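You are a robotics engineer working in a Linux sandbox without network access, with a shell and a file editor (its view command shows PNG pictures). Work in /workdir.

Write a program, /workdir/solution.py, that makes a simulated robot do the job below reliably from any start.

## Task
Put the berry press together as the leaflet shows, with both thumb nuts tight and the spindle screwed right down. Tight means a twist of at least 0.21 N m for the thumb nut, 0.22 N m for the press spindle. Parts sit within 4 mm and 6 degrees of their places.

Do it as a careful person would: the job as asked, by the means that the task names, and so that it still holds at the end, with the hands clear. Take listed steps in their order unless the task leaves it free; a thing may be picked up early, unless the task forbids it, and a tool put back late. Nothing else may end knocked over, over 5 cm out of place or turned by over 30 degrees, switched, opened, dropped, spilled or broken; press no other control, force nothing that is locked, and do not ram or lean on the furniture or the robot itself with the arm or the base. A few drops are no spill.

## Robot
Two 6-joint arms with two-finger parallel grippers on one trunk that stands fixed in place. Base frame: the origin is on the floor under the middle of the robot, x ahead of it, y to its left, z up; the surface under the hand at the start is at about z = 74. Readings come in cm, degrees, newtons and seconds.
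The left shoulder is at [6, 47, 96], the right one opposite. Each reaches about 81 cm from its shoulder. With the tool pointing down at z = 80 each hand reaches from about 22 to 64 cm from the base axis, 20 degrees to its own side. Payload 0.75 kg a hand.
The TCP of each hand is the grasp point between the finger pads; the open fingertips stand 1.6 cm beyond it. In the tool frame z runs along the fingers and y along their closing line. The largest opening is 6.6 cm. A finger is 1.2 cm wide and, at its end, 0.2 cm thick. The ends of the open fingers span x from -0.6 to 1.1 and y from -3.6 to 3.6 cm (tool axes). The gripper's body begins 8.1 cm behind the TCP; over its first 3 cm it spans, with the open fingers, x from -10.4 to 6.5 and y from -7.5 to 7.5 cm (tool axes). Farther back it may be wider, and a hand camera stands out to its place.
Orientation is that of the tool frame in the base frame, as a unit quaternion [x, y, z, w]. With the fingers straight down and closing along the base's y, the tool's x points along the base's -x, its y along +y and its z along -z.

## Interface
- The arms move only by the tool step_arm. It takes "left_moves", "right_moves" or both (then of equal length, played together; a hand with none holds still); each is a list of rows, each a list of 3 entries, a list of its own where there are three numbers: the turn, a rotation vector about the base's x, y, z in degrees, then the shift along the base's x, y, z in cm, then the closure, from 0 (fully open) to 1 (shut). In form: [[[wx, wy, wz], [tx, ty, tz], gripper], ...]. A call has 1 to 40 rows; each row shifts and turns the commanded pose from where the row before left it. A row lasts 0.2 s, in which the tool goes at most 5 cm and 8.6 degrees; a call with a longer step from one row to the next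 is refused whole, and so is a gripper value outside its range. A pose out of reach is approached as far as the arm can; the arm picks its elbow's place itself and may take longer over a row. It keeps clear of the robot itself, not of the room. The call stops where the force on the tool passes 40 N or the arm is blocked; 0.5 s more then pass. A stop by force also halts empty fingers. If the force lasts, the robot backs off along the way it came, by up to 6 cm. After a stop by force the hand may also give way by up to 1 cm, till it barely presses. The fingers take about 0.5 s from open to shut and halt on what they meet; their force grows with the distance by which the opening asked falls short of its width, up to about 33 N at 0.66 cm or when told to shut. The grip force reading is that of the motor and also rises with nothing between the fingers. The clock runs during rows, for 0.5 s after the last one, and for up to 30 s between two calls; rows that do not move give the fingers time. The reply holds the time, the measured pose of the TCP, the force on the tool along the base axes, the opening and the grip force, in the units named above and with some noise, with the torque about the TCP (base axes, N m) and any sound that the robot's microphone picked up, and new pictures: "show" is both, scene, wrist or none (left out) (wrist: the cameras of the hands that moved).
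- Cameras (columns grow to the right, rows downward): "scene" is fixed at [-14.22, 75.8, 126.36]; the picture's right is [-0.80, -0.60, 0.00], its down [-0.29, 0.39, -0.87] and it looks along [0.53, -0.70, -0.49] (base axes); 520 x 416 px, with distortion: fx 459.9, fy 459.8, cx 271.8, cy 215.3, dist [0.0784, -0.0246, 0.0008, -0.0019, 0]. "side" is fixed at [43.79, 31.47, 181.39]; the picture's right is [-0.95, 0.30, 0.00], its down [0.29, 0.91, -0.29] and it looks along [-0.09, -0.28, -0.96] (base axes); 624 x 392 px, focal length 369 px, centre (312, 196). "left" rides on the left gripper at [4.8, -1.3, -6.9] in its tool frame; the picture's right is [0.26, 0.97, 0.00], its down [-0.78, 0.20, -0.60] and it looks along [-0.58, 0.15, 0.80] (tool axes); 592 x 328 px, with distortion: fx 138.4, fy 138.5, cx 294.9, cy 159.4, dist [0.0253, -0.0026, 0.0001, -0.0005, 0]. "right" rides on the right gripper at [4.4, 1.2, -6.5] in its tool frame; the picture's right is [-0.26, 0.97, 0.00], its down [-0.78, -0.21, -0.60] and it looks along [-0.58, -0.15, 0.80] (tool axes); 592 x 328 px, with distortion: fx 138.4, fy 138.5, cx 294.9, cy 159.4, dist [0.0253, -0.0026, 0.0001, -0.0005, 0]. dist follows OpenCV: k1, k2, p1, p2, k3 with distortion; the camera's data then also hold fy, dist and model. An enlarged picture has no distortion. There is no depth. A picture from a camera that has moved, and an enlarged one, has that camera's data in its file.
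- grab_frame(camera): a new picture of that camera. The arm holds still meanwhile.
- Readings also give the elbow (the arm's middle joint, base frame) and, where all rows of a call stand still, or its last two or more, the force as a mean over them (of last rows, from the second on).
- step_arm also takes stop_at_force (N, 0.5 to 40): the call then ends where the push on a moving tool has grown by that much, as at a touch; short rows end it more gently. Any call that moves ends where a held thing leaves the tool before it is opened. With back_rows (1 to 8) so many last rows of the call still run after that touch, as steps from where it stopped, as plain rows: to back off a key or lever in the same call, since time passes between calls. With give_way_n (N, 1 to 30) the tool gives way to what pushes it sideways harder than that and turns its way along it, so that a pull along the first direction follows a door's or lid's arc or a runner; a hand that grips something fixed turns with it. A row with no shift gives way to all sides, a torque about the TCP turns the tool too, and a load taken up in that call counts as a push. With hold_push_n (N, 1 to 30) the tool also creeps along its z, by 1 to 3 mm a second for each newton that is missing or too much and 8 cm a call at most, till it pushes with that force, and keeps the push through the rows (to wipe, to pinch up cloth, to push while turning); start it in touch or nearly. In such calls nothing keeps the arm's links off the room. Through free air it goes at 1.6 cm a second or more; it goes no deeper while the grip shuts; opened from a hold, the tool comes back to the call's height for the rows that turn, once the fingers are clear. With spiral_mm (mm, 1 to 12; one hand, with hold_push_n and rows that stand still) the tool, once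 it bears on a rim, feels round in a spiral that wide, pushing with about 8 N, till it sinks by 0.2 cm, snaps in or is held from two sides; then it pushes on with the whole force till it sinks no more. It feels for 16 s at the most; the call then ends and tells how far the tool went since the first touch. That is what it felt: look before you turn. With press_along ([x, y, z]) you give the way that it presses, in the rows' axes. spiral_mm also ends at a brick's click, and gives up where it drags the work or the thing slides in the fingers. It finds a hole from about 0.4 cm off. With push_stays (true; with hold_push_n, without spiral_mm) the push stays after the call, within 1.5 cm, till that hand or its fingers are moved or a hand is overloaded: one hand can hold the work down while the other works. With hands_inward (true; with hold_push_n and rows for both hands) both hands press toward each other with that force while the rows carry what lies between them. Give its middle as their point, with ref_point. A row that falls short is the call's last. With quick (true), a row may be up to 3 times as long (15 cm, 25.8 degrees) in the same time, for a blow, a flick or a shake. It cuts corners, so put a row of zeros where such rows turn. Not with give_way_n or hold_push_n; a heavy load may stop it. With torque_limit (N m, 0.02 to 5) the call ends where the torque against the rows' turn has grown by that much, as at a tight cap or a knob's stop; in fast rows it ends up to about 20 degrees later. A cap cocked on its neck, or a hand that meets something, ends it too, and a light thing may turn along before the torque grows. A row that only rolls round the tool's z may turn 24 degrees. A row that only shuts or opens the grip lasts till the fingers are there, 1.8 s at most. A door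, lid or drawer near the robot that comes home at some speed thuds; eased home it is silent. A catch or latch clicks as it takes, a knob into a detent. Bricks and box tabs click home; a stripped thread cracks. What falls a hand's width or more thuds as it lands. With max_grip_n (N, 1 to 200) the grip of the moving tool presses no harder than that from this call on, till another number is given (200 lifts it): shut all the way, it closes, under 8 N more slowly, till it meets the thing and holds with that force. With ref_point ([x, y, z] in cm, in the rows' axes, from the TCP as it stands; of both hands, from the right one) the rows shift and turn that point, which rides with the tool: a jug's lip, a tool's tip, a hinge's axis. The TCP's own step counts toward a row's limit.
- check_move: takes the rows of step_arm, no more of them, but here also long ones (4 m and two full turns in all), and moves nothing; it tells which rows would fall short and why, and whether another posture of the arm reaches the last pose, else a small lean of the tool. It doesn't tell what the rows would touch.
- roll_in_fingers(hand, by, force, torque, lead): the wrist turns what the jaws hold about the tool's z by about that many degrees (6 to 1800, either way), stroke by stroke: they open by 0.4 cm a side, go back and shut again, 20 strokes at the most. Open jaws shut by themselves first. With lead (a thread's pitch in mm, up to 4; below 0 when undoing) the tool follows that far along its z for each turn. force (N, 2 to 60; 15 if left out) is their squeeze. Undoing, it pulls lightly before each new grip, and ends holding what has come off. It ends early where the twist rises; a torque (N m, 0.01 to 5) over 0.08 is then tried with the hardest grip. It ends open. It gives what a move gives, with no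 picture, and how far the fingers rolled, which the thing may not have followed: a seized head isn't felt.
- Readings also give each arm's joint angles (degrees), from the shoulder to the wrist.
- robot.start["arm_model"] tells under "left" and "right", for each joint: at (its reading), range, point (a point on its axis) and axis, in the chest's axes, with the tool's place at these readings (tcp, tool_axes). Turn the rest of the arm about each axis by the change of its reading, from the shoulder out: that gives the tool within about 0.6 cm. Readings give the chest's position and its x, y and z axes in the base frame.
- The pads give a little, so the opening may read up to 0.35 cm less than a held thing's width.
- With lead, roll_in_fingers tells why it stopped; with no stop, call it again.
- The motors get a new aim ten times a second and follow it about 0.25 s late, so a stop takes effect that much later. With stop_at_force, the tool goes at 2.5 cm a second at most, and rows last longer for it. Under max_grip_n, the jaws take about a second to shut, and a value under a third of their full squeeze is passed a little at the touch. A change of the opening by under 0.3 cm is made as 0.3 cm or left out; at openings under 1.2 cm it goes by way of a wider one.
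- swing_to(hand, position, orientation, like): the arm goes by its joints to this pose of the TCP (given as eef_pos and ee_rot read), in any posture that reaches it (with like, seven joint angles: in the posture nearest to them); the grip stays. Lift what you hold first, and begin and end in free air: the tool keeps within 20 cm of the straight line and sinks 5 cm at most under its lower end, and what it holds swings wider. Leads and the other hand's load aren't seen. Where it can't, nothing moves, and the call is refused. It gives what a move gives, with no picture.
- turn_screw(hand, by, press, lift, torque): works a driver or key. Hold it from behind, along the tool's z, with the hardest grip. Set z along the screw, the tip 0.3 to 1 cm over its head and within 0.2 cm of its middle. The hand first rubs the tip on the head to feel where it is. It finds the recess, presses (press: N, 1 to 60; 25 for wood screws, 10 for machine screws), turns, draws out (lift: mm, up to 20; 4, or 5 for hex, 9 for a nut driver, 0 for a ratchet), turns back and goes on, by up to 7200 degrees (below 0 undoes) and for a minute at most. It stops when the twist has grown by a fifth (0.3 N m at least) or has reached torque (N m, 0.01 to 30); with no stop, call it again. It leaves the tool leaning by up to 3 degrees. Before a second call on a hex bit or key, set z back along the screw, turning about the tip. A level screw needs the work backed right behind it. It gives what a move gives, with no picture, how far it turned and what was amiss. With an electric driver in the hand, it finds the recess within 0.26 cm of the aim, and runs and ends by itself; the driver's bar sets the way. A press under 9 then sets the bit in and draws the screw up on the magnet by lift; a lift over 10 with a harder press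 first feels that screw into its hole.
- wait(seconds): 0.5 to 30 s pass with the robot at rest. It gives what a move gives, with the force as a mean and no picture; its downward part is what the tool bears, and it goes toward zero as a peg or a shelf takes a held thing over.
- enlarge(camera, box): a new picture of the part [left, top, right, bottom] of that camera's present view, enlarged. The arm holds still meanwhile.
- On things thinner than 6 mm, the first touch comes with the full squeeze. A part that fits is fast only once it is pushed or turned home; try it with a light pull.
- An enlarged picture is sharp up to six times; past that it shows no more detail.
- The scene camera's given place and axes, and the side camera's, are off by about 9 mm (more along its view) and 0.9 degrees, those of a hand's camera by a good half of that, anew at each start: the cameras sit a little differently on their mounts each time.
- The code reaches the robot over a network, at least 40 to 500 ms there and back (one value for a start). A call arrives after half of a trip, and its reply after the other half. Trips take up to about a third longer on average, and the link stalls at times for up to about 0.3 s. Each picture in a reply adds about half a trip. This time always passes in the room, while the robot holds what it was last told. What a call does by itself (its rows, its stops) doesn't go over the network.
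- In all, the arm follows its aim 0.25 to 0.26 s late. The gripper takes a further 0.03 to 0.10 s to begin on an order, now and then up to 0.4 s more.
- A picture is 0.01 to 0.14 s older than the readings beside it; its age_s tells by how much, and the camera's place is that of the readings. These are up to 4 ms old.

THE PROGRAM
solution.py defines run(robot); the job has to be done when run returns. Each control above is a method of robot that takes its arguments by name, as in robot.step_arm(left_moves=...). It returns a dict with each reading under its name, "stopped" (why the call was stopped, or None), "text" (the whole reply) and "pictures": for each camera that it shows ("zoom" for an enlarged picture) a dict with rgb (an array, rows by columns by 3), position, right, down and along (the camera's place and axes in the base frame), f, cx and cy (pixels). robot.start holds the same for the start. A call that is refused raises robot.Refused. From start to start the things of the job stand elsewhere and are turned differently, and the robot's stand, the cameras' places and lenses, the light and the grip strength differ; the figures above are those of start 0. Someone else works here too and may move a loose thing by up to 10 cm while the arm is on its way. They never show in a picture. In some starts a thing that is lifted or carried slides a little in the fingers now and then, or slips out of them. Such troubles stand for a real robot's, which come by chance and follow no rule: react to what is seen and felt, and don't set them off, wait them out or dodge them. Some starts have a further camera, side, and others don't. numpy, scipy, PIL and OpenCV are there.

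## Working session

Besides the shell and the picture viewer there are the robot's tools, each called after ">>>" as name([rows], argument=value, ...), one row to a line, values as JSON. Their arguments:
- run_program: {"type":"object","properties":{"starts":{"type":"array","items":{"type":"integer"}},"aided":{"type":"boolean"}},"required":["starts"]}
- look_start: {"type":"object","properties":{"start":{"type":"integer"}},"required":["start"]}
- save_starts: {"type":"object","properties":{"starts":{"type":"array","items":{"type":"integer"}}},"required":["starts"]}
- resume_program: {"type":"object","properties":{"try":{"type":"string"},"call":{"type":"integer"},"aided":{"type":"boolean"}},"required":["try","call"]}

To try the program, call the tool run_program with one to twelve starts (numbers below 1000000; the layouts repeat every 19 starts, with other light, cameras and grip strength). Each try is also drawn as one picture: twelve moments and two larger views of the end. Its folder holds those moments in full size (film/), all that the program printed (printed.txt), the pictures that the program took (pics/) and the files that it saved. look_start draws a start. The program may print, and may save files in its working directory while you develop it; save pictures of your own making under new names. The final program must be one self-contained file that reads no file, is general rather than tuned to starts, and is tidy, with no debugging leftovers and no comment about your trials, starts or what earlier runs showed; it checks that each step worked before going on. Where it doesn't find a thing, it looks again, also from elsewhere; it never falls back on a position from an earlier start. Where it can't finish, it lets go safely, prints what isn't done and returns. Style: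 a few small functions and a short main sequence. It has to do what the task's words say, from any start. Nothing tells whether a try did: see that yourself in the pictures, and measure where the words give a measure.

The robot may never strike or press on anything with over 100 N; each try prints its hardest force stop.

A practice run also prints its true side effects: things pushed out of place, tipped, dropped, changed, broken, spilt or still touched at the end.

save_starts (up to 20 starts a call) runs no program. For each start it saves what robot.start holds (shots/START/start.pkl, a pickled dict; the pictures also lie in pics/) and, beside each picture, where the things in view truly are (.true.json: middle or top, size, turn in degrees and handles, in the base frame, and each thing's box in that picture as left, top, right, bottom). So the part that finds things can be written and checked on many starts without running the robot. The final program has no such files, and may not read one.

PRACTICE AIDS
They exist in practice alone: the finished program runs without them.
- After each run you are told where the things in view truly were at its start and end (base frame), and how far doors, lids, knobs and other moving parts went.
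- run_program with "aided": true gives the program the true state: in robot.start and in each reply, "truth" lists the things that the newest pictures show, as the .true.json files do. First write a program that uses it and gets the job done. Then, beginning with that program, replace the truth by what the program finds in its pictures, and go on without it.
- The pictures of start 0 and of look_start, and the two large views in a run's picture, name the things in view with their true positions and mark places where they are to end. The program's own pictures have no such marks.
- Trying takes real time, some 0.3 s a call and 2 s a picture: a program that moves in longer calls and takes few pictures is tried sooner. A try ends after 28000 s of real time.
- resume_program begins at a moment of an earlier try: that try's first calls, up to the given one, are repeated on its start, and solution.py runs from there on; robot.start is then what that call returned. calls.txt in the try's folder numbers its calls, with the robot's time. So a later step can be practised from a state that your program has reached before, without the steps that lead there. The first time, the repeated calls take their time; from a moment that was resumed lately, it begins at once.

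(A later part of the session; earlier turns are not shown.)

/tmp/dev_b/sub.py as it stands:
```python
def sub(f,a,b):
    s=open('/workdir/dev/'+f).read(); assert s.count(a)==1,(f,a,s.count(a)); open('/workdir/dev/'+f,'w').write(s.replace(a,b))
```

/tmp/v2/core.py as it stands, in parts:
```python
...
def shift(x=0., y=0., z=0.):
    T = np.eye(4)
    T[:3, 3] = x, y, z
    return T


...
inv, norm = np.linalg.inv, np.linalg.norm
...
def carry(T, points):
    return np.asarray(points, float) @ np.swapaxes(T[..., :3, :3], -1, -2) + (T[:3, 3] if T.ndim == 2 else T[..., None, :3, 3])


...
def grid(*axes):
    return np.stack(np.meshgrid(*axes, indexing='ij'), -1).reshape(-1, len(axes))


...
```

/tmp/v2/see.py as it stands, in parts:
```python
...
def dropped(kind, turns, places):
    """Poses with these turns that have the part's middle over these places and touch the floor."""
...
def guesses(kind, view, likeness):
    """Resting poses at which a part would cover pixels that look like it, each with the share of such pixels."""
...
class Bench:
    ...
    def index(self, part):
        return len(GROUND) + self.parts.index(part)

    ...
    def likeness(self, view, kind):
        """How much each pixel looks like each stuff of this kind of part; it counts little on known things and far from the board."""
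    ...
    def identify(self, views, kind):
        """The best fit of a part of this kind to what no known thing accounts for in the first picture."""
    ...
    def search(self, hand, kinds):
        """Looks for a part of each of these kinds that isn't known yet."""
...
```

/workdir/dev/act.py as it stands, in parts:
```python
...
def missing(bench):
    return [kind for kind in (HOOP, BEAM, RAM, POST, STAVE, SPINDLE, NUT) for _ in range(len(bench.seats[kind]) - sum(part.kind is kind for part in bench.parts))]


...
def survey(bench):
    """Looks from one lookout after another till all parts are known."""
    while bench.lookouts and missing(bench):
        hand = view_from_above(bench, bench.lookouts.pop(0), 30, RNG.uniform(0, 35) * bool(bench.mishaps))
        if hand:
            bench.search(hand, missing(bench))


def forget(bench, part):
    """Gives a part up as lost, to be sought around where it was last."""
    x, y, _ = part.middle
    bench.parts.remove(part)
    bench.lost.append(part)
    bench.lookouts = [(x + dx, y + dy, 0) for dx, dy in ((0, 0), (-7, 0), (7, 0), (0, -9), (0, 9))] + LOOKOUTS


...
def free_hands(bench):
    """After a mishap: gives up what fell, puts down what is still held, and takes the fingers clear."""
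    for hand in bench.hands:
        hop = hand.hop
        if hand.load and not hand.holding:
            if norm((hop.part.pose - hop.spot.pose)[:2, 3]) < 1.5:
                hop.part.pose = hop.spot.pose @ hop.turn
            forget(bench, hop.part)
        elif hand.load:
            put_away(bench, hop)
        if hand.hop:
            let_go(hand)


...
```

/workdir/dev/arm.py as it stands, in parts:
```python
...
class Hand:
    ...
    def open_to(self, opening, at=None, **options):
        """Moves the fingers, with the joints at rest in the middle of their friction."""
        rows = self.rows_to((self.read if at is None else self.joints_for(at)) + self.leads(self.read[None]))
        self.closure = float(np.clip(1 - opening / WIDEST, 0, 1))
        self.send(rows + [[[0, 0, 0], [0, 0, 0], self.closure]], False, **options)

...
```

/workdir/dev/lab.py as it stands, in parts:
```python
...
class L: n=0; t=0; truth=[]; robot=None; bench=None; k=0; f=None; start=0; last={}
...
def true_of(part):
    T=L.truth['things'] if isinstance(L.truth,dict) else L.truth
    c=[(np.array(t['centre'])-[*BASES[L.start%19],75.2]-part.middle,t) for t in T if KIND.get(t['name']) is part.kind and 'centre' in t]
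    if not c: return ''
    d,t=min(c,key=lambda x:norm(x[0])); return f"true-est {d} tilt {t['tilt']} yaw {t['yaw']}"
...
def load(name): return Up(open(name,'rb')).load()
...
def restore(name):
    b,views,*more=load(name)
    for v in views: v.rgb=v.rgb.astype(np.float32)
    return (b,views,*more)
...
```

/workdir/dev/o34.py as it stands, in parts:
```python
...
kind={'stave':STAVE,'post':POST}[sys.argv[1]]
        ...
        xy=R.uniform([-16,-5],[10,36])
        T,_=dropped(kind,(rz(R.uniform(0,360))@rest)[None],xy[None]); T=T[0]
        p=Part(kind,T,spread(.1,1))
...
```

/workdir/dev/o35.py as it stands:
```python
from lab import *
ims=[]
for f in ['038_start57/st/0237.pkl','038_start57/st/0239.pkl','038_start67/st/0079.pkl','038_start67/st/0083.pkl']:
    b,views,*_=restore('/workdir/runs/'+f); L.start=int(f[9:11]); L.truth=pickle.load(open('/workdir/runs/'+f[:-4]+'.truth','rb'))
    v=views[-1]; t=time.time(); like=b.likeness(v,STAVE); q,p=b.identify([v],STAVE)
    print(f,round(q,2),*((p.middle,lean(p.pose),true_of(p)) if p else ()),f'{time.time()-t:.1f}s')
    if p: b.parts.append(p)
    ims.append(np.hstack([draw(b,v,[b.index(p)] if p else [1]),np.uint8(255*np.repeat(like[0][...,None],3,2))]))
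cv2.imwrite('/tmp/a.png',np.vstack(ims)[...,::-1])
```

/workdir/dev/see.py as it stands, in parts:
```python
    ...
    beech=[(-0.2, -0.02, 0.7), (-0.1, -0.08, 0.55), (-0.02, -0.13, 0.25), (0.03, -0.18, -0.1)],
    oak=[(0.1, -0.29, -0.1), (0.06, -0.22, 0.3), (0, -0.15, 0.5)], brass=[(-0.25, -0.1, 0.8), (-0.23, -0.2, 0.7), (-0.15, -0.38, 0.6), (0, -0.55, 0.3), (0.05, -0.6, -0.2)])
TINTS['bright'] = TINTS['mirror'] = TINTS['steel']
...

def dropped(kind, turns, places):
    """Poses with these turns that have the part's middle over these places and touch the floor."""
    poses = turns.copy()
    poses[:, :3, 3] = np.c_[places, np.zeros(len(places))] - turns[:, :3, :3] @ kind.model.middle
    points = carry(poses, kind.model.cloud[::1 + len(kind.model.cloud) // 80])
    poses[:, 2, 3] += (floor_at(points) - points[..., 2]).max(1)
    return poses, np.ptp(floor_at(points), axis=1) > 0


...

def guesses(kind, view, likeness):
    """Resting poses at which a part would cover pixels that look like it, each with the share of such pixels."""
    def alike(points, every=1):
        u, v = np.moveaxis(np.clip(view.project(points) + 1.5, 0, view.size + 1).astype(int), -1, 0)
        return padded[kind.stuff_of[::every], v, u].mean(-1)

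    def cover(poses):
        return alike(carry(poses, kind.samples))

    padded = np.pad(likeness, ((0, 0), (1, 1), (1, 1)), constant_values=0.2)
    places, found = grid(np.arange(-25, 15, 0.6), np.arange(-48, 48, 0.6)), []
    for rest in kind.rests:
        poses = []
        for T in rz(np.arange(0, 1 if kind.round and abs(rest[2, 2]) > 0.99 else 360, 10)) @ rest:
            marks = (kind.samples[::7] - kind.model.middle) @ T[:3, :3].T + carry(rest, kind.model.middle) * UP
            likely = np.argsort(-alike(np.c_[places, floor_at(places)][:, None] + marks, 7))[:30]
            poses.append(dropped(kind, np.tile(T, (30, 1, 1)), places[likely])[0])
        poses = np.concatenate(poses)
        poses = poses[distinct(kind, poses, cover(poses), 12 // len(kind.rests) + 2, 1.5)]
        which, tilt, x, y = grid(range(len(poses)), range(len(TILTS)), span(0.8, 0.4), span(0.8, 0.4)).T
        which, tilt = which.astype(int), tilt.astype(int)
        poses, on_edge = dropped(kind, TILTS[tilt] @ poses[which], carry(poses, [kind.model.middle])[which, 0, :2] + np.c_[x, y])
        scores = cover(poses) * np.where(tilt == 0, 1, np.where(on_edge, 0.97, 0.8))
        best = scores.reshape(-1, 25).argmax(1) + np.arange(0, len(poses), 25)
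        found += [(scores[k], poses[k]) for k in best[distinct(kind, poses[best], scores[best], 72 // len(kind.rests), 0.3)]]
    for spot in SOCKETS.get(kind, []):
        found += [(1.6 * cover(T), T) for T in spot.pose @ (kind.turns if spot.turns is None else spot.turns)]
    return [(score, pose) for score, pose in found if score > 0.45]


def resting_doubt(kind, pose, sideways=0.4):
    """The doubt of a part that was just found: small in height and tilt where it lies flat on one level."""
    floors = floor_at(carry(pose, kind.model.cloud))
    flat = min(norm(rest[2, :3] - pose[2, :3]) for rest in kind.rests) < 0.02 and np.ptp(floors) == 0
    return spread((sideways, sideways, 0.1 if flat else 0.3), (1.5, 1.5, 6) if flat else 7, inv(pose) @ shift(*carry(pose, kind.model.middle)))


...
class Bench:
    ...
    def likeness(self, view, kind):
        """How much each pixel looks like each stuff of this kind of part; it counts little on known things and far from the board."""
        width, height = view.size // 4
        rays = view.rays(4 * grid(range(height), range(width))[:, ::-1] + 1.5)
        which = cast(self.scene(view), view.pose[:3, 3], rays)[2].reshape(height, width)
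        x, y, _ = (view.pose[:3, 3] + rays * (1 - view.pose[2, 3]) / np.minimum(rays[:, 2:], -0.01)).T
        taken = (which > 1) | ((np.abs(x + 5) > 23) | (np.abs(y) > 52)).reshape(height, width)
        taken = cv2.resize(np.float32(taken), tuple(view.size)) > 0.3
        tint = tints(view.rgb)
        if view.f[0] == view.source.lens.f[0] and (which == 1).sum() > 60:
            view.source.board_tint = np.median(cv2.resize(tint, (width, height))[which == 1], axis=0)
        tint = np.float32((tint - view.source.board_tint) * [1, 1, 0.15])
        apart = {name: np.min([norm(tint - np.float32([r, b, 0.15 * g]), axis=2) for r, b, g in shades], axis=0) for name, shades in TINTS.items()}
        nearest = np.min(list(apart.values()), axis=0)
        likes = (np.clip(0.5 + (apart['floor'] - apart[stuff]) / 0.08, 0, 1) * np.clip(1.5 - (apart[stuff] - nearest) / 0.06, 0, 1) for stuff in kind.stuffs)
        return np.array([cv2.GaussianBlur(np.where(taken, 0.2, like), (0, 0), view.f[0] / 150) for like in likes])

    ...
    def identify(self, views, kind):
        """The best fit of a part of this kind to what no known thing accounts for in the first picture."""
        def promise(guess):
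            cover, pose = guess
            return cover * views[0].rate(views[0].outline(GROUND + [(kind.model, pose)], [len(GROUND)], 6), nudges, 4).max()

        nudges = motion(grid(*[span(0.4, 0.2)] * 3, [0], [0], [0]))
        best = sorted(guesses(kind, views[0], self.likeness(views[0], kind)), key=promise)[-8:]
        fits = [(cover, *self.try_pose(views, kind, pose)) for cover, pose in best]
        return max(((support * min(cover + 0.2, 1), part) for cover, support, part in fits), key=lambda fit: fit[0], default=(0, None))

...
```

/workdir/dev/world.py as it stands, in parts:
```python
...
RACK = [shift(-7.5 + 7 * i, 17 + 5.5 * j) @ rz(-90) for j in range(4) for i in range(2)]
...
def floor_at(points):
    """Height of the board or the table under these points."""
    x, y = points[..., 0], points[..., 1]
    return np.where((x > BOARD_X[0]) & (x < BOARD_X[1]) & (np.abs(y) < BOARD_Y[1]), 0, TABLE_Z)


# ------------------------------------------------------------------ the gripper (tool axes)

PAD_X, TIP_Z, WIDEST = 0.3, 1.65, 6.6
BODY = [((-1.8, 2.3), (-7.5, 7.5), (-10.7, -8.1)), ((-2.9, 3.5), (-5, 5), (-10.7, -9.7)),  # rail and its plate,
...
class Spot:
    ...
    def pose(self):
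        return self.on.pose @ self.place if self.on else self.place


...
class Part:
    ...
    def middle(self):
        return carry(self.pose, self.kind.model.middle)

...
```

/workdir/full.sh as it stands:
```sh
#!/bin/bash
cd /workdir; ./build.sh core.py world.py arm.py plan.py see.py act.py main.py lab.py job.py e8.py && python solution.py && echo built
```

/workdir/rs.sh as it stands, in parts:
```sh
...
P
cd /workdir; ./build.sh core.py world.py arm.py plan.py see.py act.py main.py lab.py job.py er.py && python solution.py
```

```bash
cd /workdir/dev; cp -r /workdir/dev /workdir/dev_bak_1230; cat > o36.py <<'P'
# regression of the part search on the stored wide views of the first survey
from lab import *
import glob,re
for s in sys.argv[1:]:
    d=f'/workdir/runs/038_start{s}/'; L.start=int(s); first=int(re.search(r'\[(\d+) \d+s\] PLAN',open(d+'log.txt').read())[1])
    for f in sorted(glob.glob(d+'st/*.pkl')):
        n=int(f[-8:-4])
        if not 14<n<=first: continue
        b,views,*more=restore(f); L.truth=pickle.load(open(f[:-4]+'.truth','rb'))
        if more and isinstance(more[0],Kind): jobs=[(more[0],views)]
        elif more and more[0] is None: jobs=[(k,views[-1:]) for k in dict.fromkeys(missing(b))]
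        else: continue
        for k,vs in jobs:
            import see; see.RNG=np.random.default_rng(0)
            q,p=b.identify(vs,k)
            e=norm([float(x) for x in re.search(r'\[(.*?)\]',true_of(p))[1].split()]) if p and true_of(p) else -1
            print(s,n,k.name,len(vs),f'{q:.2f} {e:.2f}',flush=True)
P
(python o36.py 57 59 61 63 > /tmp/r1a.txt & python o36.py 66 67 70 72 > /tmp/r1b.txt; wait)
python - <<'P'
from sub import sub
sub('world.py','''

# ------------------------------------------------------------------ the gripper (tool axes)''','''

def relief(points, base):
    """Height of what a fallen part can lie on: the floor, a rack, or the tray and the pockets of the base at this pose."""
    away = norm(points[..., :2] - base[:2, 3], axis=-1)
    on_rack = np.any([(np.abs(points[..., :2] - slot[:2, 3]) < (1.8, 1.25)).all(-1) for slot in RACK], axis=0)
    return np.select([away < 3.3, away < 5.8, away < 7.2, on_rack], [2, 3.8, 2.5, 1.38], floor_at(points))


# ------------------------------------------------------------------ the gripper (tool axes)''')
sub('see.py','''def dropped(kind, turns, places):
    """Poses with these turns that have the part's middle over these places and touch the floor."""''','''def dropped(kind, turns, places, base):
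    """Poses with these turns that have the part's middle over these places and touch what is below, and whether that is uneven."""''')
sub('see.py','''    poses[:, 2, 3] += (floor_at(points) - points[..., 2]).max(1)
    return poses, np.ptp(floor_at(points), axis=1) > 0''','''    below = relief(points, base)
    poses[:, 2, 3] += (below - points[..., 2]).max(1)
    return poses, np.ptp(below, axis=1) > 0''')
sub('see.py','def guesses(kind, view, likeness):','def guesses(kind, view, likeness, base):')
sub('see.py','''    places, found = grid(np.arange(-25, 15, 0.6), np.arange(-48, 48, 0.6)), []
''','''    places, found = grid(np.arange(-25, 15, 0.6), np.arange(-48, 48, 0.6)), []
    ground = np.c_[places, relief(places, base)]
''')
sub('see.py','np.c_[places, floor_at(places)][:, None] + marks','ground[:, None] + marks')
sub('see.py','(30, 1, 1)), places[likely])[0])','(30, 1, 1)), places[likely], base)[0])')
sub('see.py','[which, 0, :2] + np.c_[x, y])','[which, 0, :2] + np.c_[x, y], base)')
sub('see.py','''    floors = floor_at(carry(pose, kind.model.cloud))
    flat = min(norm(rest[2, :3] - pose[2, :3]) for rest in kind.rests) < 0.02 and np.ptp(floors) == 0''','''    points = carry(pose, kind.model.cloud)
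    flat = min(norm(rest[2, :3] - pose[2, :3]) for rest in kind.rests) < 0.02 and points[:, 2].min() < floor_at(points).min() + 0.3''')
sub('see.py','self.likeness(views[0], kind)), key=promise)','self.likeness(views[0], kind), self.base.pose), key=promise)')
sub('see.py','''        taken = (which > 1) | ((np.abs(x + 5) > 23) | (np.abs(y) > 52)).reshape(height, width)
        taken = cv2.resize(np.float32(taken), tuple(view.size)) > 0.3
''','''        far, on_base = ((np.abs(x + 5) > 23) | (np.abs(y) > 52)).reshape(height, width), which == self.index(self.base)
        taken, on_base = (cv2.resize(np.float32(mask), tuple(view.size)) > 0.3 for mask in (far | (which > 1) & ~on_base, on_base))
''')
sub('see.py','''        return np.array([cv2.GaussianBlur(np.where(taken, 0.2, like), (0, 0), view.f[0] / 150) for like in likes])''',
'''        masks = (taken | on_base & (stuff not in ('oak', 'beech', 'brass')) for stuff in kind.stuffs)
        return np.array([cv2.GaussianBlur(np.where(mask, 0.2, like), (0, 0), view.f[0] / 150) for mask, like in zip(masks, likes)])''')
sub('see.py','(0, -0.15, 0.5)], brass=','(0, -0.15, 0.5), (0.03, -0.22, 0.6), (-0.08, -0.09, 0.72)],\n    brass=')
sub('act.py','''        if hand:
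            bench.search(hand, missing(bench))''','''        if hand:
            if hand.opening < WIDEST - 0.5:
                hand.open_to(WIDEST)
            bench.search(hand, missing(bench))''')
sub('o34.py','xy[None]);','xy[None],shift(99));')
P
python o35.py
(python o36.py 57 59 61 63 > /tmp/r2a.txt & python o36.py 66 67 70 72 > /tmp/r2b.txt; wait)
paste <(cat /tmp/r1a.txt /tmp/r1b.txt) <(cat /tmp/r2a.txt /tmp/r2b.txt | cut -d' ' -f5-) | awk '{d=$5-$7; if (d>0.04||d<-0.04||($6-$8)>0.1||($8-$6)>0.1) print; n++} END{print n}'
```

```text
038_start57/st/0237.pkl 0.65 [-2.12  3.14  4.07] 111.3482651073077 true-est [ 0.02 -0.24 -0.47] tilt 110 yaw -90.0 1.5s
038_start57/st/0239.pkl 0.58 [-2.25  3.04  3.66] 109.71463435630528 true-est [ 0.15 -0.14 -0.06] tilt 110 yaw -90.0 1.5s
038_start67/st/0079.pkl 0.73 [-11.07  20.48   1.49] 99.9217655731672 true-est [-0.03 -0.08 -0.09] tilt 99 yaw 90.0 1.5s
038_start67/st/0083.pkl 0.61 [-9.22 20.14  3.86] 131.73049788938977 true-est [1.72 2.36 0.24] tilt 0 yaw -90.0 1.5s
57 21 hoop 1 0.12 36.74	0.29 31.87
57 21 nut 1 0.65 0.53	0.64 0.42
59 21 spindle 1 0.16 30.28	0.12 7.04
61 21 hoop 1 0.25 25.14	0.35 27.89
61 21 spindle 1 0.27 50.80	0.22 50.63
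63 21 hoop 1 0.17 49.27	0.19 50.37
63 30 hoop 1 0.23 44.66	0.27 44.95
66 21 hoop 1 0.24 22.16	0.17 22.09
72 21 hoop 1 0.23 29.58	0.27 26.55
72 21 beam 1 0.46 2.37	0.79 0.04
72 21 spindle 1 0.21 1.93	0.30 1.83
126
```

View /tmp/a.png

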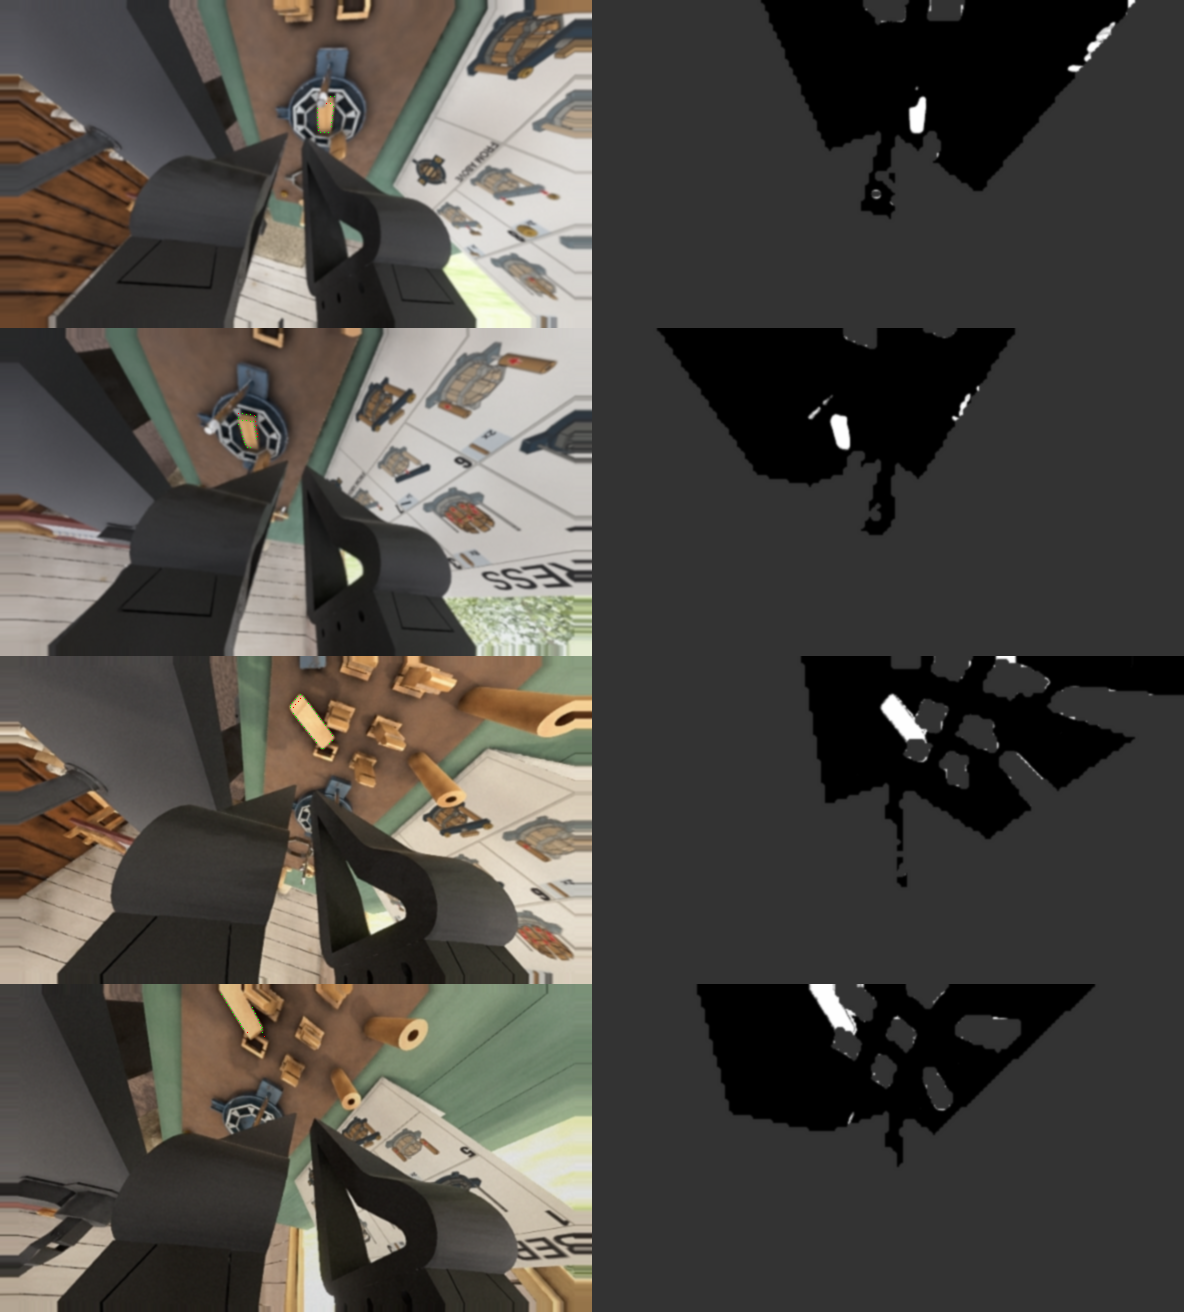

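```bash
cd /workdir/dev; python - <<'P'
from sub import sub
sub('see.py','''    points = carry(pose, kind.model.cloud)
    flat = min(norm(rest[2, :3] - pose[2, :3]) for rest in kind.rests) < 0.02 and points[:, 2].min() < floor_at(points).min() + 0.3''','''    floors = floor_at(carry(pose, kind.model.cloud))
    flat = min(norm(rest[2, :3] - pose[2, :3]) for rest in kind.rests) < 0.02 and np.ptp(floors) == 0''')
sub('act.py','''        hop = hand.hop
        if hand.load and not hand.holding:
            if norm((hop.part.pose - hop.spot.pose)[:2, 3]) < 1.5:
                hop.part.pose = hop.spot.pose @ hop.turn
            forget(bench, hop.part)
        elif hand.load:''','''        hop, part = hand.hop, hand.load
        if part and not hand.holding:
            (fallen,), _ = dropped(part.kind, part.pose[None], [part.middle[:2]], bench.base.pose)
            part.pose = hop.spot.pose @ hop.turn if norm((part.pose - hop.spot.pose)[:2, 3]) < 1.5 else fallen
            forget(bench, part)
        elif part:''')
P
cat arm.py
```

```text
from world import *


# ------------------------------------------------------------------ one arm
# Joints: waist, shoulder (from upright), elbow (from straight), forearm roll, wrist pitch, wrist roll.

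STIFFNESS = 2.3                                            # of shoulder and elbow, N m per degree
STICTION = np.array([0.13, 0.95, 0.42, 0.1, 0.12, 0.1])  # how far a joint's aim must lead it before it moves
DRAG = np.array([0, -0.33, -0.03, 0, 0, 0])                # the lead in the middle of that band
SAG = np.array([0, 0.55, 0.5, 0, 0, 0])                    # a further lag, which the force doesn't show
LIMITS = np.array([[-150, -60, 10, -170, 8, -172], [150, 79, 150, 170, 123, 172]])


class Mishap(Exception):
    """Something went wrong that is worth another try."""


def ease(s):
    s = np.clip(s, 0, 1)
    return s * s * (3 - 2 * s)


class Hand:
    """An arm with its gripper and camera, in the world's frame.

    errors: true less read, as learnt from the pictures: six joints, the shoulder's place, a step of the camera's mount."""

    def __init__(self, robot, side, base):
        self.robot, self.side, self.base = robot, side, base
        model = robot.start['arm_model'][side]
        points = np.array(model['point'] + [model['tcp']])[[1, 3, 5, 7]]
        self.shoulder, self.lengths = points[0] + robot.start['chest position'], norm(np.diff(points, axis=0), axis=1)
        self.first_doubt = np.diag(np.square([1.5, 1.5, 2, 4, 3, 4, 1.2, 1.2, 0.6, 0, 0, 0, 0, 0, 0]))
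        self.errors, self.doubt = np.zeros(15), self.first_doubt + np.diag(np.square([0] * 9 + [0.35, 0.35, 0.6, 0.4, 0.4, 0.4]))
        self.stray, self.closure, self.load, self.hold, self.hop = np.zeros(15), 0., None, None, None
        self.read = self.aim = self.solve(self.read_pose(robot.start))
        self.drift = 10
        self.note(robot.start)
        self.mount = inv(self.read_pose(robot.start)) @ View(robot.start['pictures'][side]).read
        self.lens = View(robot.start['pictures'][side])

    # -- kinematics in the robot's base frame, and in the world's

    def chain(self, q):
        upper, fore, hand = self.lengths
        waist, shoulder, elbow, roll, pitch, twist = np.moveaxis(q, -1, 0)
        return shift(*self.shoulder) @ rz(waist) @ ry(shoulder) @ shift(z=upper) @ ry(elbow) @ shift(z=fore) @ rz(roll) @ ry(pitch) @ shift(z=hand) @ rz(twist)

    def solve(self, T, least_bend=0):
        upper, fore, hand = self.lengths
        x, y, z = np.moveaxis(T[..., :3, 3] - hand * T[..., :3, 2] - self.shoulder, -1, 0)
        elbow = np.arccos(np.clip((x * x + y * y + z * z - upper ** 2 - fore ** 2) / (2 * upper * fore), -1, np.cos(np.radians(least_bend))))
        shoulder = np.arctan2(np.hypot(x, y), z) - np.arctan2(fore * np.sin(elbow), upper + fore * np.cos(elbow))
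        R = ry(-np.degrees(shoulder + elbow)) @ rz(-np.degrees(np.arctan2(y, x))) @ T
        return np.degrees(np.stack([np.arctan2(y, x), shoulder, elbow, np.arctan2(R[..., 1, 2], R[..., 0, 2]),
                                    np.arccos(np.clip(R[..., 2, 2], -1, 1)), np.arctan2(R[..., 2, 1], -R[..., 2, 0])], -1))

    @property
    def stand(self):
        """The robot's base frame, as this arm has found it."""
        return self.base @ shift(*self.errors[6:9])

    def tool_at(self, read, errors=None):
        errors = self.errors if errors is None else errors
        return self.base @ shift(*errors[6:9]) @ self.chain(read + errors[:6])

    def camera_at(self, read, errors=None):
        errors = self.errors if errors is None else errors
        return self.tool_at(read, errors) @ self.mount @ motion(errors[9:])

    def joints_for(self, tools, least_bend=25):
        """The readings at which the tool truly has these poses, or comes as near as it can."""
        return np.clip(self.solve(inv(self.stand) @ tools, least_bend + self.errors[2]) - self.errors[:6], *LIMITS)

    def own_room(self, tools, openings):
        """How far the robot will reckon the gripper to be from its platform; it doesn't go where they would touch."""
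        return gripper_room(carry(inv(self.chain(self.joints_for(tools))), PLATFORM_EDGE), openings[:, None]).min(-1) + 0.3

    def slopes(self, pose_at):
        """Steps of the tool or the camera, in its own axes, per unit of each error."""
        moved = np.array([pose_at(self.read, self.errors + 0.01 * e) for e in np.eye(15)])
        return gap(shift(), inv(pose_at(self.read)) @ moved).T / 0.01

    @property
    def pose(self):
        return self.tool_at(self.read)

    @property
    def holding(self):
        return self.opening > self.hop.width - 0.55

    def strain(self, tools):
        """How awkward these tool poses are for the arm; infinite where it can't hold them well."""
        _, shoulder, elbow, roll, pitch, twist = np.moveaxis(self.joints_for(tools), -1, 0)
        cost = (np.maximum(48 - elbow, 0) / 16) ** 2 + (np.maximum(36 - elbow, 0) / 5) ** 2 + ((180 - lean(tools)) / 40) ** 2 + (roll / 60) ** 2 + (20 / pitch) ** 2 + (twist / 150) ** 4
        fine = (elbow > 26) & (elbow < 135) & (shoulder < 77) & (np.abs(roll) < 150) & (pitch > 16) & (pitch < 118) & (np.abs(twist) < 165)
        return np.where(fine & (lean(tools) > 95), cost, np.inf)

    # -- readings

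    def read_pose(self, reply):
        T = shift(*reply[self.side + '_eef_pos'])
        T[:3, :3] = Rotation.from_quat(reply[self.side + '_ee_rot']).as_matrix()
        return T

    def moved_to(self, read):
        travel = np.abs(read - self.read).max()
        self.doubt = self.doubt + np.diag(np.square([0.1] * 6 + [0.06] * 3 + [0] * 6)) * (0.05 + travel / 30)
        self.read, self.drift = read, self.drift + (travel / 10) ** 2
        self.carry_load()

    def carry_load(self):
        if self.load:
            self.load.pose = self.pose @ self.hold

    def note(self, reply, free=True):
        """Takes a reply in. In free air the force tells how far shoulder and elbow lag, and so where the motors aim."""
        self.moved_to(self.solve(self.read_pose(reply)))
        self.opening, self.torque = reply[self.side + '_finger_gap'], np.array(reply[self.side + '_ft_torque'])
        self.force = np.array(reply.get(self.side + '_mean force', reply[self.side + '_contact_force']))
        wrists = self.chain(self.read + np.vstack([np.zeros(6), np.eye(6) / 100])) @ [0, 0, -self.lengths[2], 1]
        weight = self.load.kind.weight if self.load else 0
        self.lead = (wrists[0] - wrists[1:])[:, :3] @ (self.force + weight * UP) * np.degrees(1) / STIFFNESS * [0, 1, 1, 0, 0, 0]
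        if free:
            self.drift = (self.drift + 0.05) / (self.drift + 1.05)
            self.aim = self.aim + self.drift * (self.read + self.lead - self.aim)
        if np.abs(self.read + self.lead - self.aim).max() > 8:
            self.aim = self.read + self.lead

    # -- moving

    def leads(self, path):
        """How far the aims have to lead on this way through joint readings."""
        reach = norm(carry(self.chain(path[-1]), [0, 0, -10])[:2] - self.shoulder[:2])
        slip, leads = np.zeros(6), []
        for step in np.diff(path, axis=0, prepend=[self.read]):
            slip = np.clip(slip + step / 0.12, -1, 1)
            leads.append((DRAG + slip * STICTION) * [1, reach / 55, 1, 1, 1, 1])
        return np.array(leads)

    def rows_to(self, aims):
        poses = self.chain(np.vstack([self.aim, aims]) - SAG)
        steps, self.aim = gap(poses[:-1], poses[1:]), aims[-1]
        parts = np.ceil(np.maximum(norm(steps[:, :3], axis=1) / 4.9, norm(steps[:, 3:], axis=1) / 8.5) + 1e-6).astype(int)
        return [[list(step[3:]), list(step[:3]), self.closure] for step in np.repeat(steps / parts[:, None], parts, axis=0)]

    def send(self, rows, free, **options):
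        for first in range(0, len(rows), 40):
            reply = self.robot.step_arm(**{self.side + '_moves': rows[first:first + 40]}, **options)
            self.note(reply, free and first + 40 >= len(rows))
            if reply['stopped']:
                self.aim, self.drift = self.read + self.lead, 10
                return reply['stopped']

    def follow(self, path, free=True, **options):
        """Runs through joint readings, a row each; tells why it was stopped, if it was. free: no touch is expected."""
        stopped = self.send(self.rows_to(path + self.leads(path)) + [[[0, 0, 0], [0, 0, 0], self.closure]] * 2, free, **options)
        if stopped and self.hop:
            self.note(self.robot.wait(seconds=0.6), False)
        if self.load and not self.holding:
            raise Mishap(f'the {self.load.kind.name} slipped out of the fingers')
        if stopped and free:
            raise Mishap(stopped)
        return stopped

    def line(self, *goals, pace=1.5):
        """Joint readings along straight ways from pose to pose, at about `pace` cm a row."""
        poses = [self.pose]
        for goal in goals:
            step = gap(poses[-1], goal)
            rows = int(np.ceil(max(norm(step[:3]) / pace, norm(step[3:]) / 4) + 1e-6))
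            poses += list(nudge(poses[-1], ease(np.arange(1, rows + 1) / rows)[:, None] * step))
        return self.joints_for(np.array(poses[1:]))

    def off(self, goal):
        """How far the tool, or the foot of its load, is beside where this pose has it; height counts less."""
        points = carry(self.hold, self.load.kind.foot) if self.load else [[0, 0, 1]]
        return norm((carry(goal, points) - carry(self.pose, points)) * [1, 1, 0.3], axis=1).max()

    def move(self, goal, within=0.3, pace=1.5, free=True):
        """Goes straight to a pose; tries again while it is farther off than that."""
        for _ in range(4):
            self.follow(self.line(goal, pace=pace), free)
            if self.off(goal) < within:
                break

    def haul(self, way):
        """Takes the tool along a way against a steady drag: the aims move on by what is still missing of the next short step.
        Fingers that push ease off upward where they bear down, which would add to the drag."""
        start, length = self.pose, norm(way)
        self.follow(self.line(shift(*unit(way) * 0.5) @ start), False)
        for _ in range(10 + int(2 * length)):
            moved = (self.pose - start)[:3, 3]
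            done, rise = moved @ unit(way), 0 if self.hop.width else np.clip(moved[2] + 0.04 * self.force[2], -0.3, 1)
            missing = self.joints_for(shift(*unit(way) * (done + 0.7) + rise * UP) @ start) - self.read
            aims = np.linspace(self.aim, self.aim + missing * [2 if self.hop.width else 1, 1, 1, 1, 1, 0.5], 4)[1:]
            if done > length - 0.3 or self.send(self.rows_to(aims), False):
                break

    def open_to(self, opening, at=None, **options):
        """Moves the fingers, with the joints at rest in the middle of their friction."""
        rows = self.rows_to((self.read if at is None else self.joints_for(at)) + self.leads(self.read[None]))
        self.closure = float(np.clip(1 - opening / WIDEST, 0, 1))
        self.send(rows + [[[0, 0, 0], [0, 0, 0], self.closure]], False, **options)

    def picture(self, points=None):
        """What the hand's camera sees; enlarged to these points, if any are given."""
        if points is None:
            view = View(self.robot.grab_frame(camera=self.side)['pictures'][self.side])
        else:
            self.lens.pose = self.camera_at(self.read)
            view = View(self.robot.enlarge(camera=self.side, box=self.lens.frame(points, 5))['pictures']['zoom'])
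        self.moved_to(self.solve(view.read @ inv(self.mount)))
        view.source, view.joints, view.opening, view.pose = self, self.read, self.opening, self.camera_at(self.read)
        return view

    def limbs(self):
        """The arm's bulk, as models with their poses."""
        q = self.read + self.errors[:6]
        upper = self.stand @ shift(*self.shoulder) @ rz(q[0]) @ ry(q[1])
        return [(LIMB, upper), (LIMB, upper @ shift(z=self.lengths[0]) @ ry(q[2])), (BODY_MODEL, self.pose)]


class Eye:
    """The fixed camera."""

    def __init__(self, robot, base):
        self.robot, self.lens = robot, View(robot.start['pictures']['scene'])
        self.pose, self.doubt, self.stray = base @ self.lens.read, spread(1.2, 1.2), np.zeros(6)

    def picture(self, points):
        self.lens.pose = self.pose
        view = View(self.robot.enlarge(camera='scene', box=self.lens.frame(points, 6))['pictures']['zoom'])
        view.source, view.pose = self, self.pose
        return view
```

```bash
cd /workdir/dev; (timeout 560 python offl2.py 0 1 2 3 4 5 6 7 8 9 > /tmp/p1.txt 2>&1 & timeout 560 python offl2.py 10 11 12 13 14 15 16 17 18 > /tmp/p2.txt 2>&1; wait); cut -c1-260 /tmp/p1.txt /tmp/p2.txt | head -60
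```

```text
0 (45, 7) [-0.  0.] [-2.  2.] BASE L6/7[-2.  2.] STAVE: L25/8#7 L8/0#6 L25/0#1 L8/0#2 L14/8#0 L14/15#3 L14/8#5 L14/15#4 HOOP: R14/0 L14/0#0 RAM: R24/38#0 POST: L24/22#1 L24/0#0 BEAM: L32/8#0 NUT: R28/22#1 R28/0 L28/0#0 SPINDLE: R22/15>75#0 BACK 25s
1 (45, 2) [-2.  0.] [-5.5  3.5] beam L32/0 BASE L6/8[-2. -0.] L6/7[-3.5  3.5] STAVE: L25/8#7 L14/38#6 L25/0#1 L8/0#2 L14/8#0 L14/8#3 L14/8#5 L14/15#4 HOOP: R14/15#0 RAM: R24/22#0 POST: L24/22#1 L24/0#0 BEAM: L32/0#0 NUT: R28/8>30#1 R28/8>45#0 SPINDLE: R18/0 R2
2 (50, -8) [-2. -0.] [-5. -3.] BASE R6/0[-2.  0.] R6/7[-3. -3.] STAVE: L14/8 R25/8#1 L14/52e33#2 L14/8 R25/0#7 L14/8 R8/0#6 L14/8 R14/8#0 L14/45#5 L14/8 R14/8#3 L14/15 R14/0#4 HOOP: R14/0#0 RAM: R24/16>8#0 POST: L24/30#0 L24/15 R24/0#1 BEAM: R32/30#0 NUT: R28/
3 (40, -8) [-0.  0.] [-0.  0.] BASE STAVE: R25/22#7 L14/0 R8/0#6 L25/15#2 L14/0 R14/8#1 L14/30#5 L14/0 R14/0#0 L14/0 R14/8#3 L14/0 R14/0#4 HOOP: R14/0#0 RAM: R24/0#0 POST: L24/22#0 L24/0 R24/0#1 BEAM: L32/15 R32/0#0 NUT: R28/15#0 R28/15#1 SPINDLE: R22/15>75#0 
4 (40, 2) [-0.  0.] [-2.5  2.5] BASE L6/7[-2.5  2.5] STAVE: L25/8#6 L14/15#7 L25/0#2 L14/7#1 L14/0#0 L14/15#3 L14/8#5 L14/15#4 HOOP: R14/7#0 RAM: R24/22#0 POST: L24/22#1 L24/0#0 BEAM: L32/15#0 NUT: R28/7#1 R28/15 R28/45#0 SPINDLE: R15/22#0 BACK 24s
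5 (40, 2) [-0.  0.] [-2.5  2.5] BASE L6/7[-2.5  2.5] STAVE: L25/8#6 L14/15#7 L25/0#2 L14/7#1 L14/0#0 L14/15#3 L14/8#5 L14/15#4 HOOP: R14/7#0 RAM: R24/22#0 POST: L24/22#1 L24/0#0 BEAM: L32/0#0 NUT: R28/0#1 R28/30 R28/45#0 SPINDLE: R22/15>75#0 BACK 26s
6 (55, -3) [-0. -0.] [-9. -9.] ram R24/0 BASE R9/17[-3.5 -3.5] R6/7[-3.5 -3.5] R6/7[-1.9 -1.9] STAVE: L14/0 R25/15#1 L14/0 R14/30#2 L14/0 R25/15#7 L14/0 R8/0#6 L14/0 R14/15#0 L14/0 R14/15#5 L14/8 R14/15#3 L14/15 R14/15#4 HOOP: R14/9>0#0 RAM: R24/8#0 POST: L24/
7 (45, 7) [-0.  0.] [-2.  2.] BASE L6/7[-2.  2.] STAVE: L25/8#7 L8/0#6 L25/0#1 L8/0#2 L14/8#0 L14/15#3 L14/8#5 L14/15#4 HOOP: R14/0 L14/8#0 RAM: R24/21>45#0 POST: L24/22#1 L24/0#0 BEAM: L32/18>0#0 NUT: L28/15#1 R28/0 L28/0#0 SPINDLE: R18/0 L22/15>75#0 BACK 29s
8 (40, 2) [-0.  0.] [-2.5  2.5] BASE L6/7[-2.5  2.5] STAVE: L25/8#6 L14/15#7 L25/0#2 L14/7#1 L14/0#0 L14/15#3 L14/8#5 L14/15#4 HOOP: R14/8#0 RAM: R24/11>22#0 POST: L24/22#1 L24/0#0 BEAM: L32/0#0 NUT: R28/0#1 R28/18>68#0 SPINDLE: R15/22#0 BACK 26s
9 (45, -13) [-0.  0.] [-0.  0.] BASE STAVE: R25/15#7 R14/38#6 R25/30#2 L14/0 R14/8#1 L14/0 R14/0#0 L14/0 R14/22#5 L14/0 R14/22#3 L14/0 R14/0#4 HOOP: R14/0#0 RAM: R24/0#0 POST: L24/38#0 L24/8 R24/0#1 BEAM: L32/0 R32/0#0 NUT: R28/15#0 R28/3>52#1 SPINDLE: R18/0 R
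10 (45, 7) [-0.  0.] [-2.  2.] BASE L6/7[-2.  2.] STAVE: L25/8#7 L8/0#6 L25/0#1 L8/0#2 L14/8#0 L14/15#3 L14/8#5 L14/15#4 HOOP: R14/0 L14/8#0 RAM: R24/31>45#0 POST: L24/22#1 L24/0#0 BEAM: L32/0#0 NUT: L28/15#1 R28/0 L28/0#0 SPINDLE: R18/0 L22/15>75#0 BACK 28s
11 (45, 2) [-2.5  0. ] [-6.   3.5] BASE L6/8[-2.5 -0. ] L6/7[-3.5  3.5] STAVE: L25/8#7 L8/0#6 L25/8#2 L14/7#1 L14/0#0 L14/15#3 L14/8#5 L25/8 L14/0#4 HOOP: R14/15#0 RAM: R24/9>22#0 POST: L24/22#1 L24/0#0 BEAM: L32/32>0#0 NUT: R28/8#1 R28/8 L28/8#0 SPINDLE: R15/
12 (45, -3) [-2. -0.] [-5. -3.] BASE R6/8[-2.  0.] R6/7[-3. -3.] STAVE: L14/0 R25/15#1 L14/30#2 L25/30#7 L14/0 R8/0#6 L14/0 R14/8#0 L14/22#5 L14/0 R14/8#3 L14/15#4 HOOP: R14/0#0 RAM: R24/8#0 POST: L24/15#0 L24/0 R24/0#1 BEAM: L32/30#0 NUT: R28/1>22#0 R28/0#1 S
13 (45, -3) [-2. -0.] [-5. -3.] BASE R6/0[-2.  0.] R6/7[-3. -3.] STAVE: L14/0 R25/8#1 L14/30#2 L25/30#7 L14/0 R8/0#6 L14/0 R14/8#0 L14/22#5 L14/0 R14/8#3 L14/15#4 HOOP: R14/0#0 RAM: R24/8#0 POST: L24/15#0 L24/0 R24/0#1 BEAM: R32/30#0 NUT: R28/22#0 R28/0#1 SPIN
14 (55, 2) [-9.  0.] [-14.   5.] beam L32/0 BASE L9/21[-5. -0.] L6/15[-4. -0.] L6/7[-3.5  3.5] L6/7[-1.5  1.5] STAVE: L25/8#7 L8/0#6 L25/0#1 L8/0#2 L14/8#0 L14/8#3 L14/8#5 L14/7#4 HOOP: R14/22e33#0 RAM: R24/30#0 POST: L24/22#1 L24/15#0 BEAM: L32/0#0 NUT: R28/0
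15 (40, -8) [-0.  0.] [-0.  0.] BASE STAVE: R25/22#7 L14/0 R8/0#6 L14/38#2 L14/0 R14/8#1 L14/30#5 L14/7 R14/0#0 L14/0 R14/8#3 L14/0 R14/0#4 HOOP: R14/0#0 RAM: R24/0#0 POST: L24/22#0 L24/0 R24/0#1 BEAM: L32/38#0 NUT: R28/15#0 R28/15#1 SPINDLE: R22/15>75#0 BACK 
16 (45, -13) [-0.  0.] [-0.  0.] BASE STAVE: R25/15#7 R14/38#6 R25/30#2 L14/0 R14/15#1 L14/0 R14/0#0 L14/0 R14/22#5 L14/0 R14/22#3 L14/0 R14/15#4 HOOP: R14/0#0 RAM: R24/0#0 POST: L24/38#0 L24/8 R24/8#1 BEAM: R32/22#0 NUT: R28/15#0 R28/0#1 SPINDLE: R22/6>15 R22
17 (55, 2) [-9.  0.] [-14.   5.] beam L20/2>45 BASE L9/21[-5. -0.] L6/15[-4. -0.] L6/7[-3.5  3.5] L6/7[-1.5  1.5] STAVE: L25/8#7 L8/0#6 L25/0#1 L8/0#2 L14/8#0 L14/8#3 L14/8#5 L14/7#4 HOOP: R14/22e33#0 RAM: R24/9>30#0 POST: L24/22#1 L24/15#0 BEAM: L32/45>0#0 NU
18 (45, -8) [-0. -0.] [-1.5 -1.5] BASE R6/7[-1.5 -1.5] STAVE: R25/30#1 L14/38#2 R25/45#7 L14/0 R8/0#6 L14/0 R14/8#0 L14/38#5 L14/0 R14/8#3 L14/0 R14/0#4 HOOP: R14/0#0 RAM: R24/7#0 POST: L24/30#0 L24/0 R24/0#1 BEAM: L20/3>45 R32/22#0 NUT: R28/5>30#0 R28/0#1 SPI
```

```bash
cd /workdir; ./full.sh; df -h /workdir | tail -1; du -sh runs
```

```text
built
/dev/vda        252G   18G   64G  22% /
17G	runs
```

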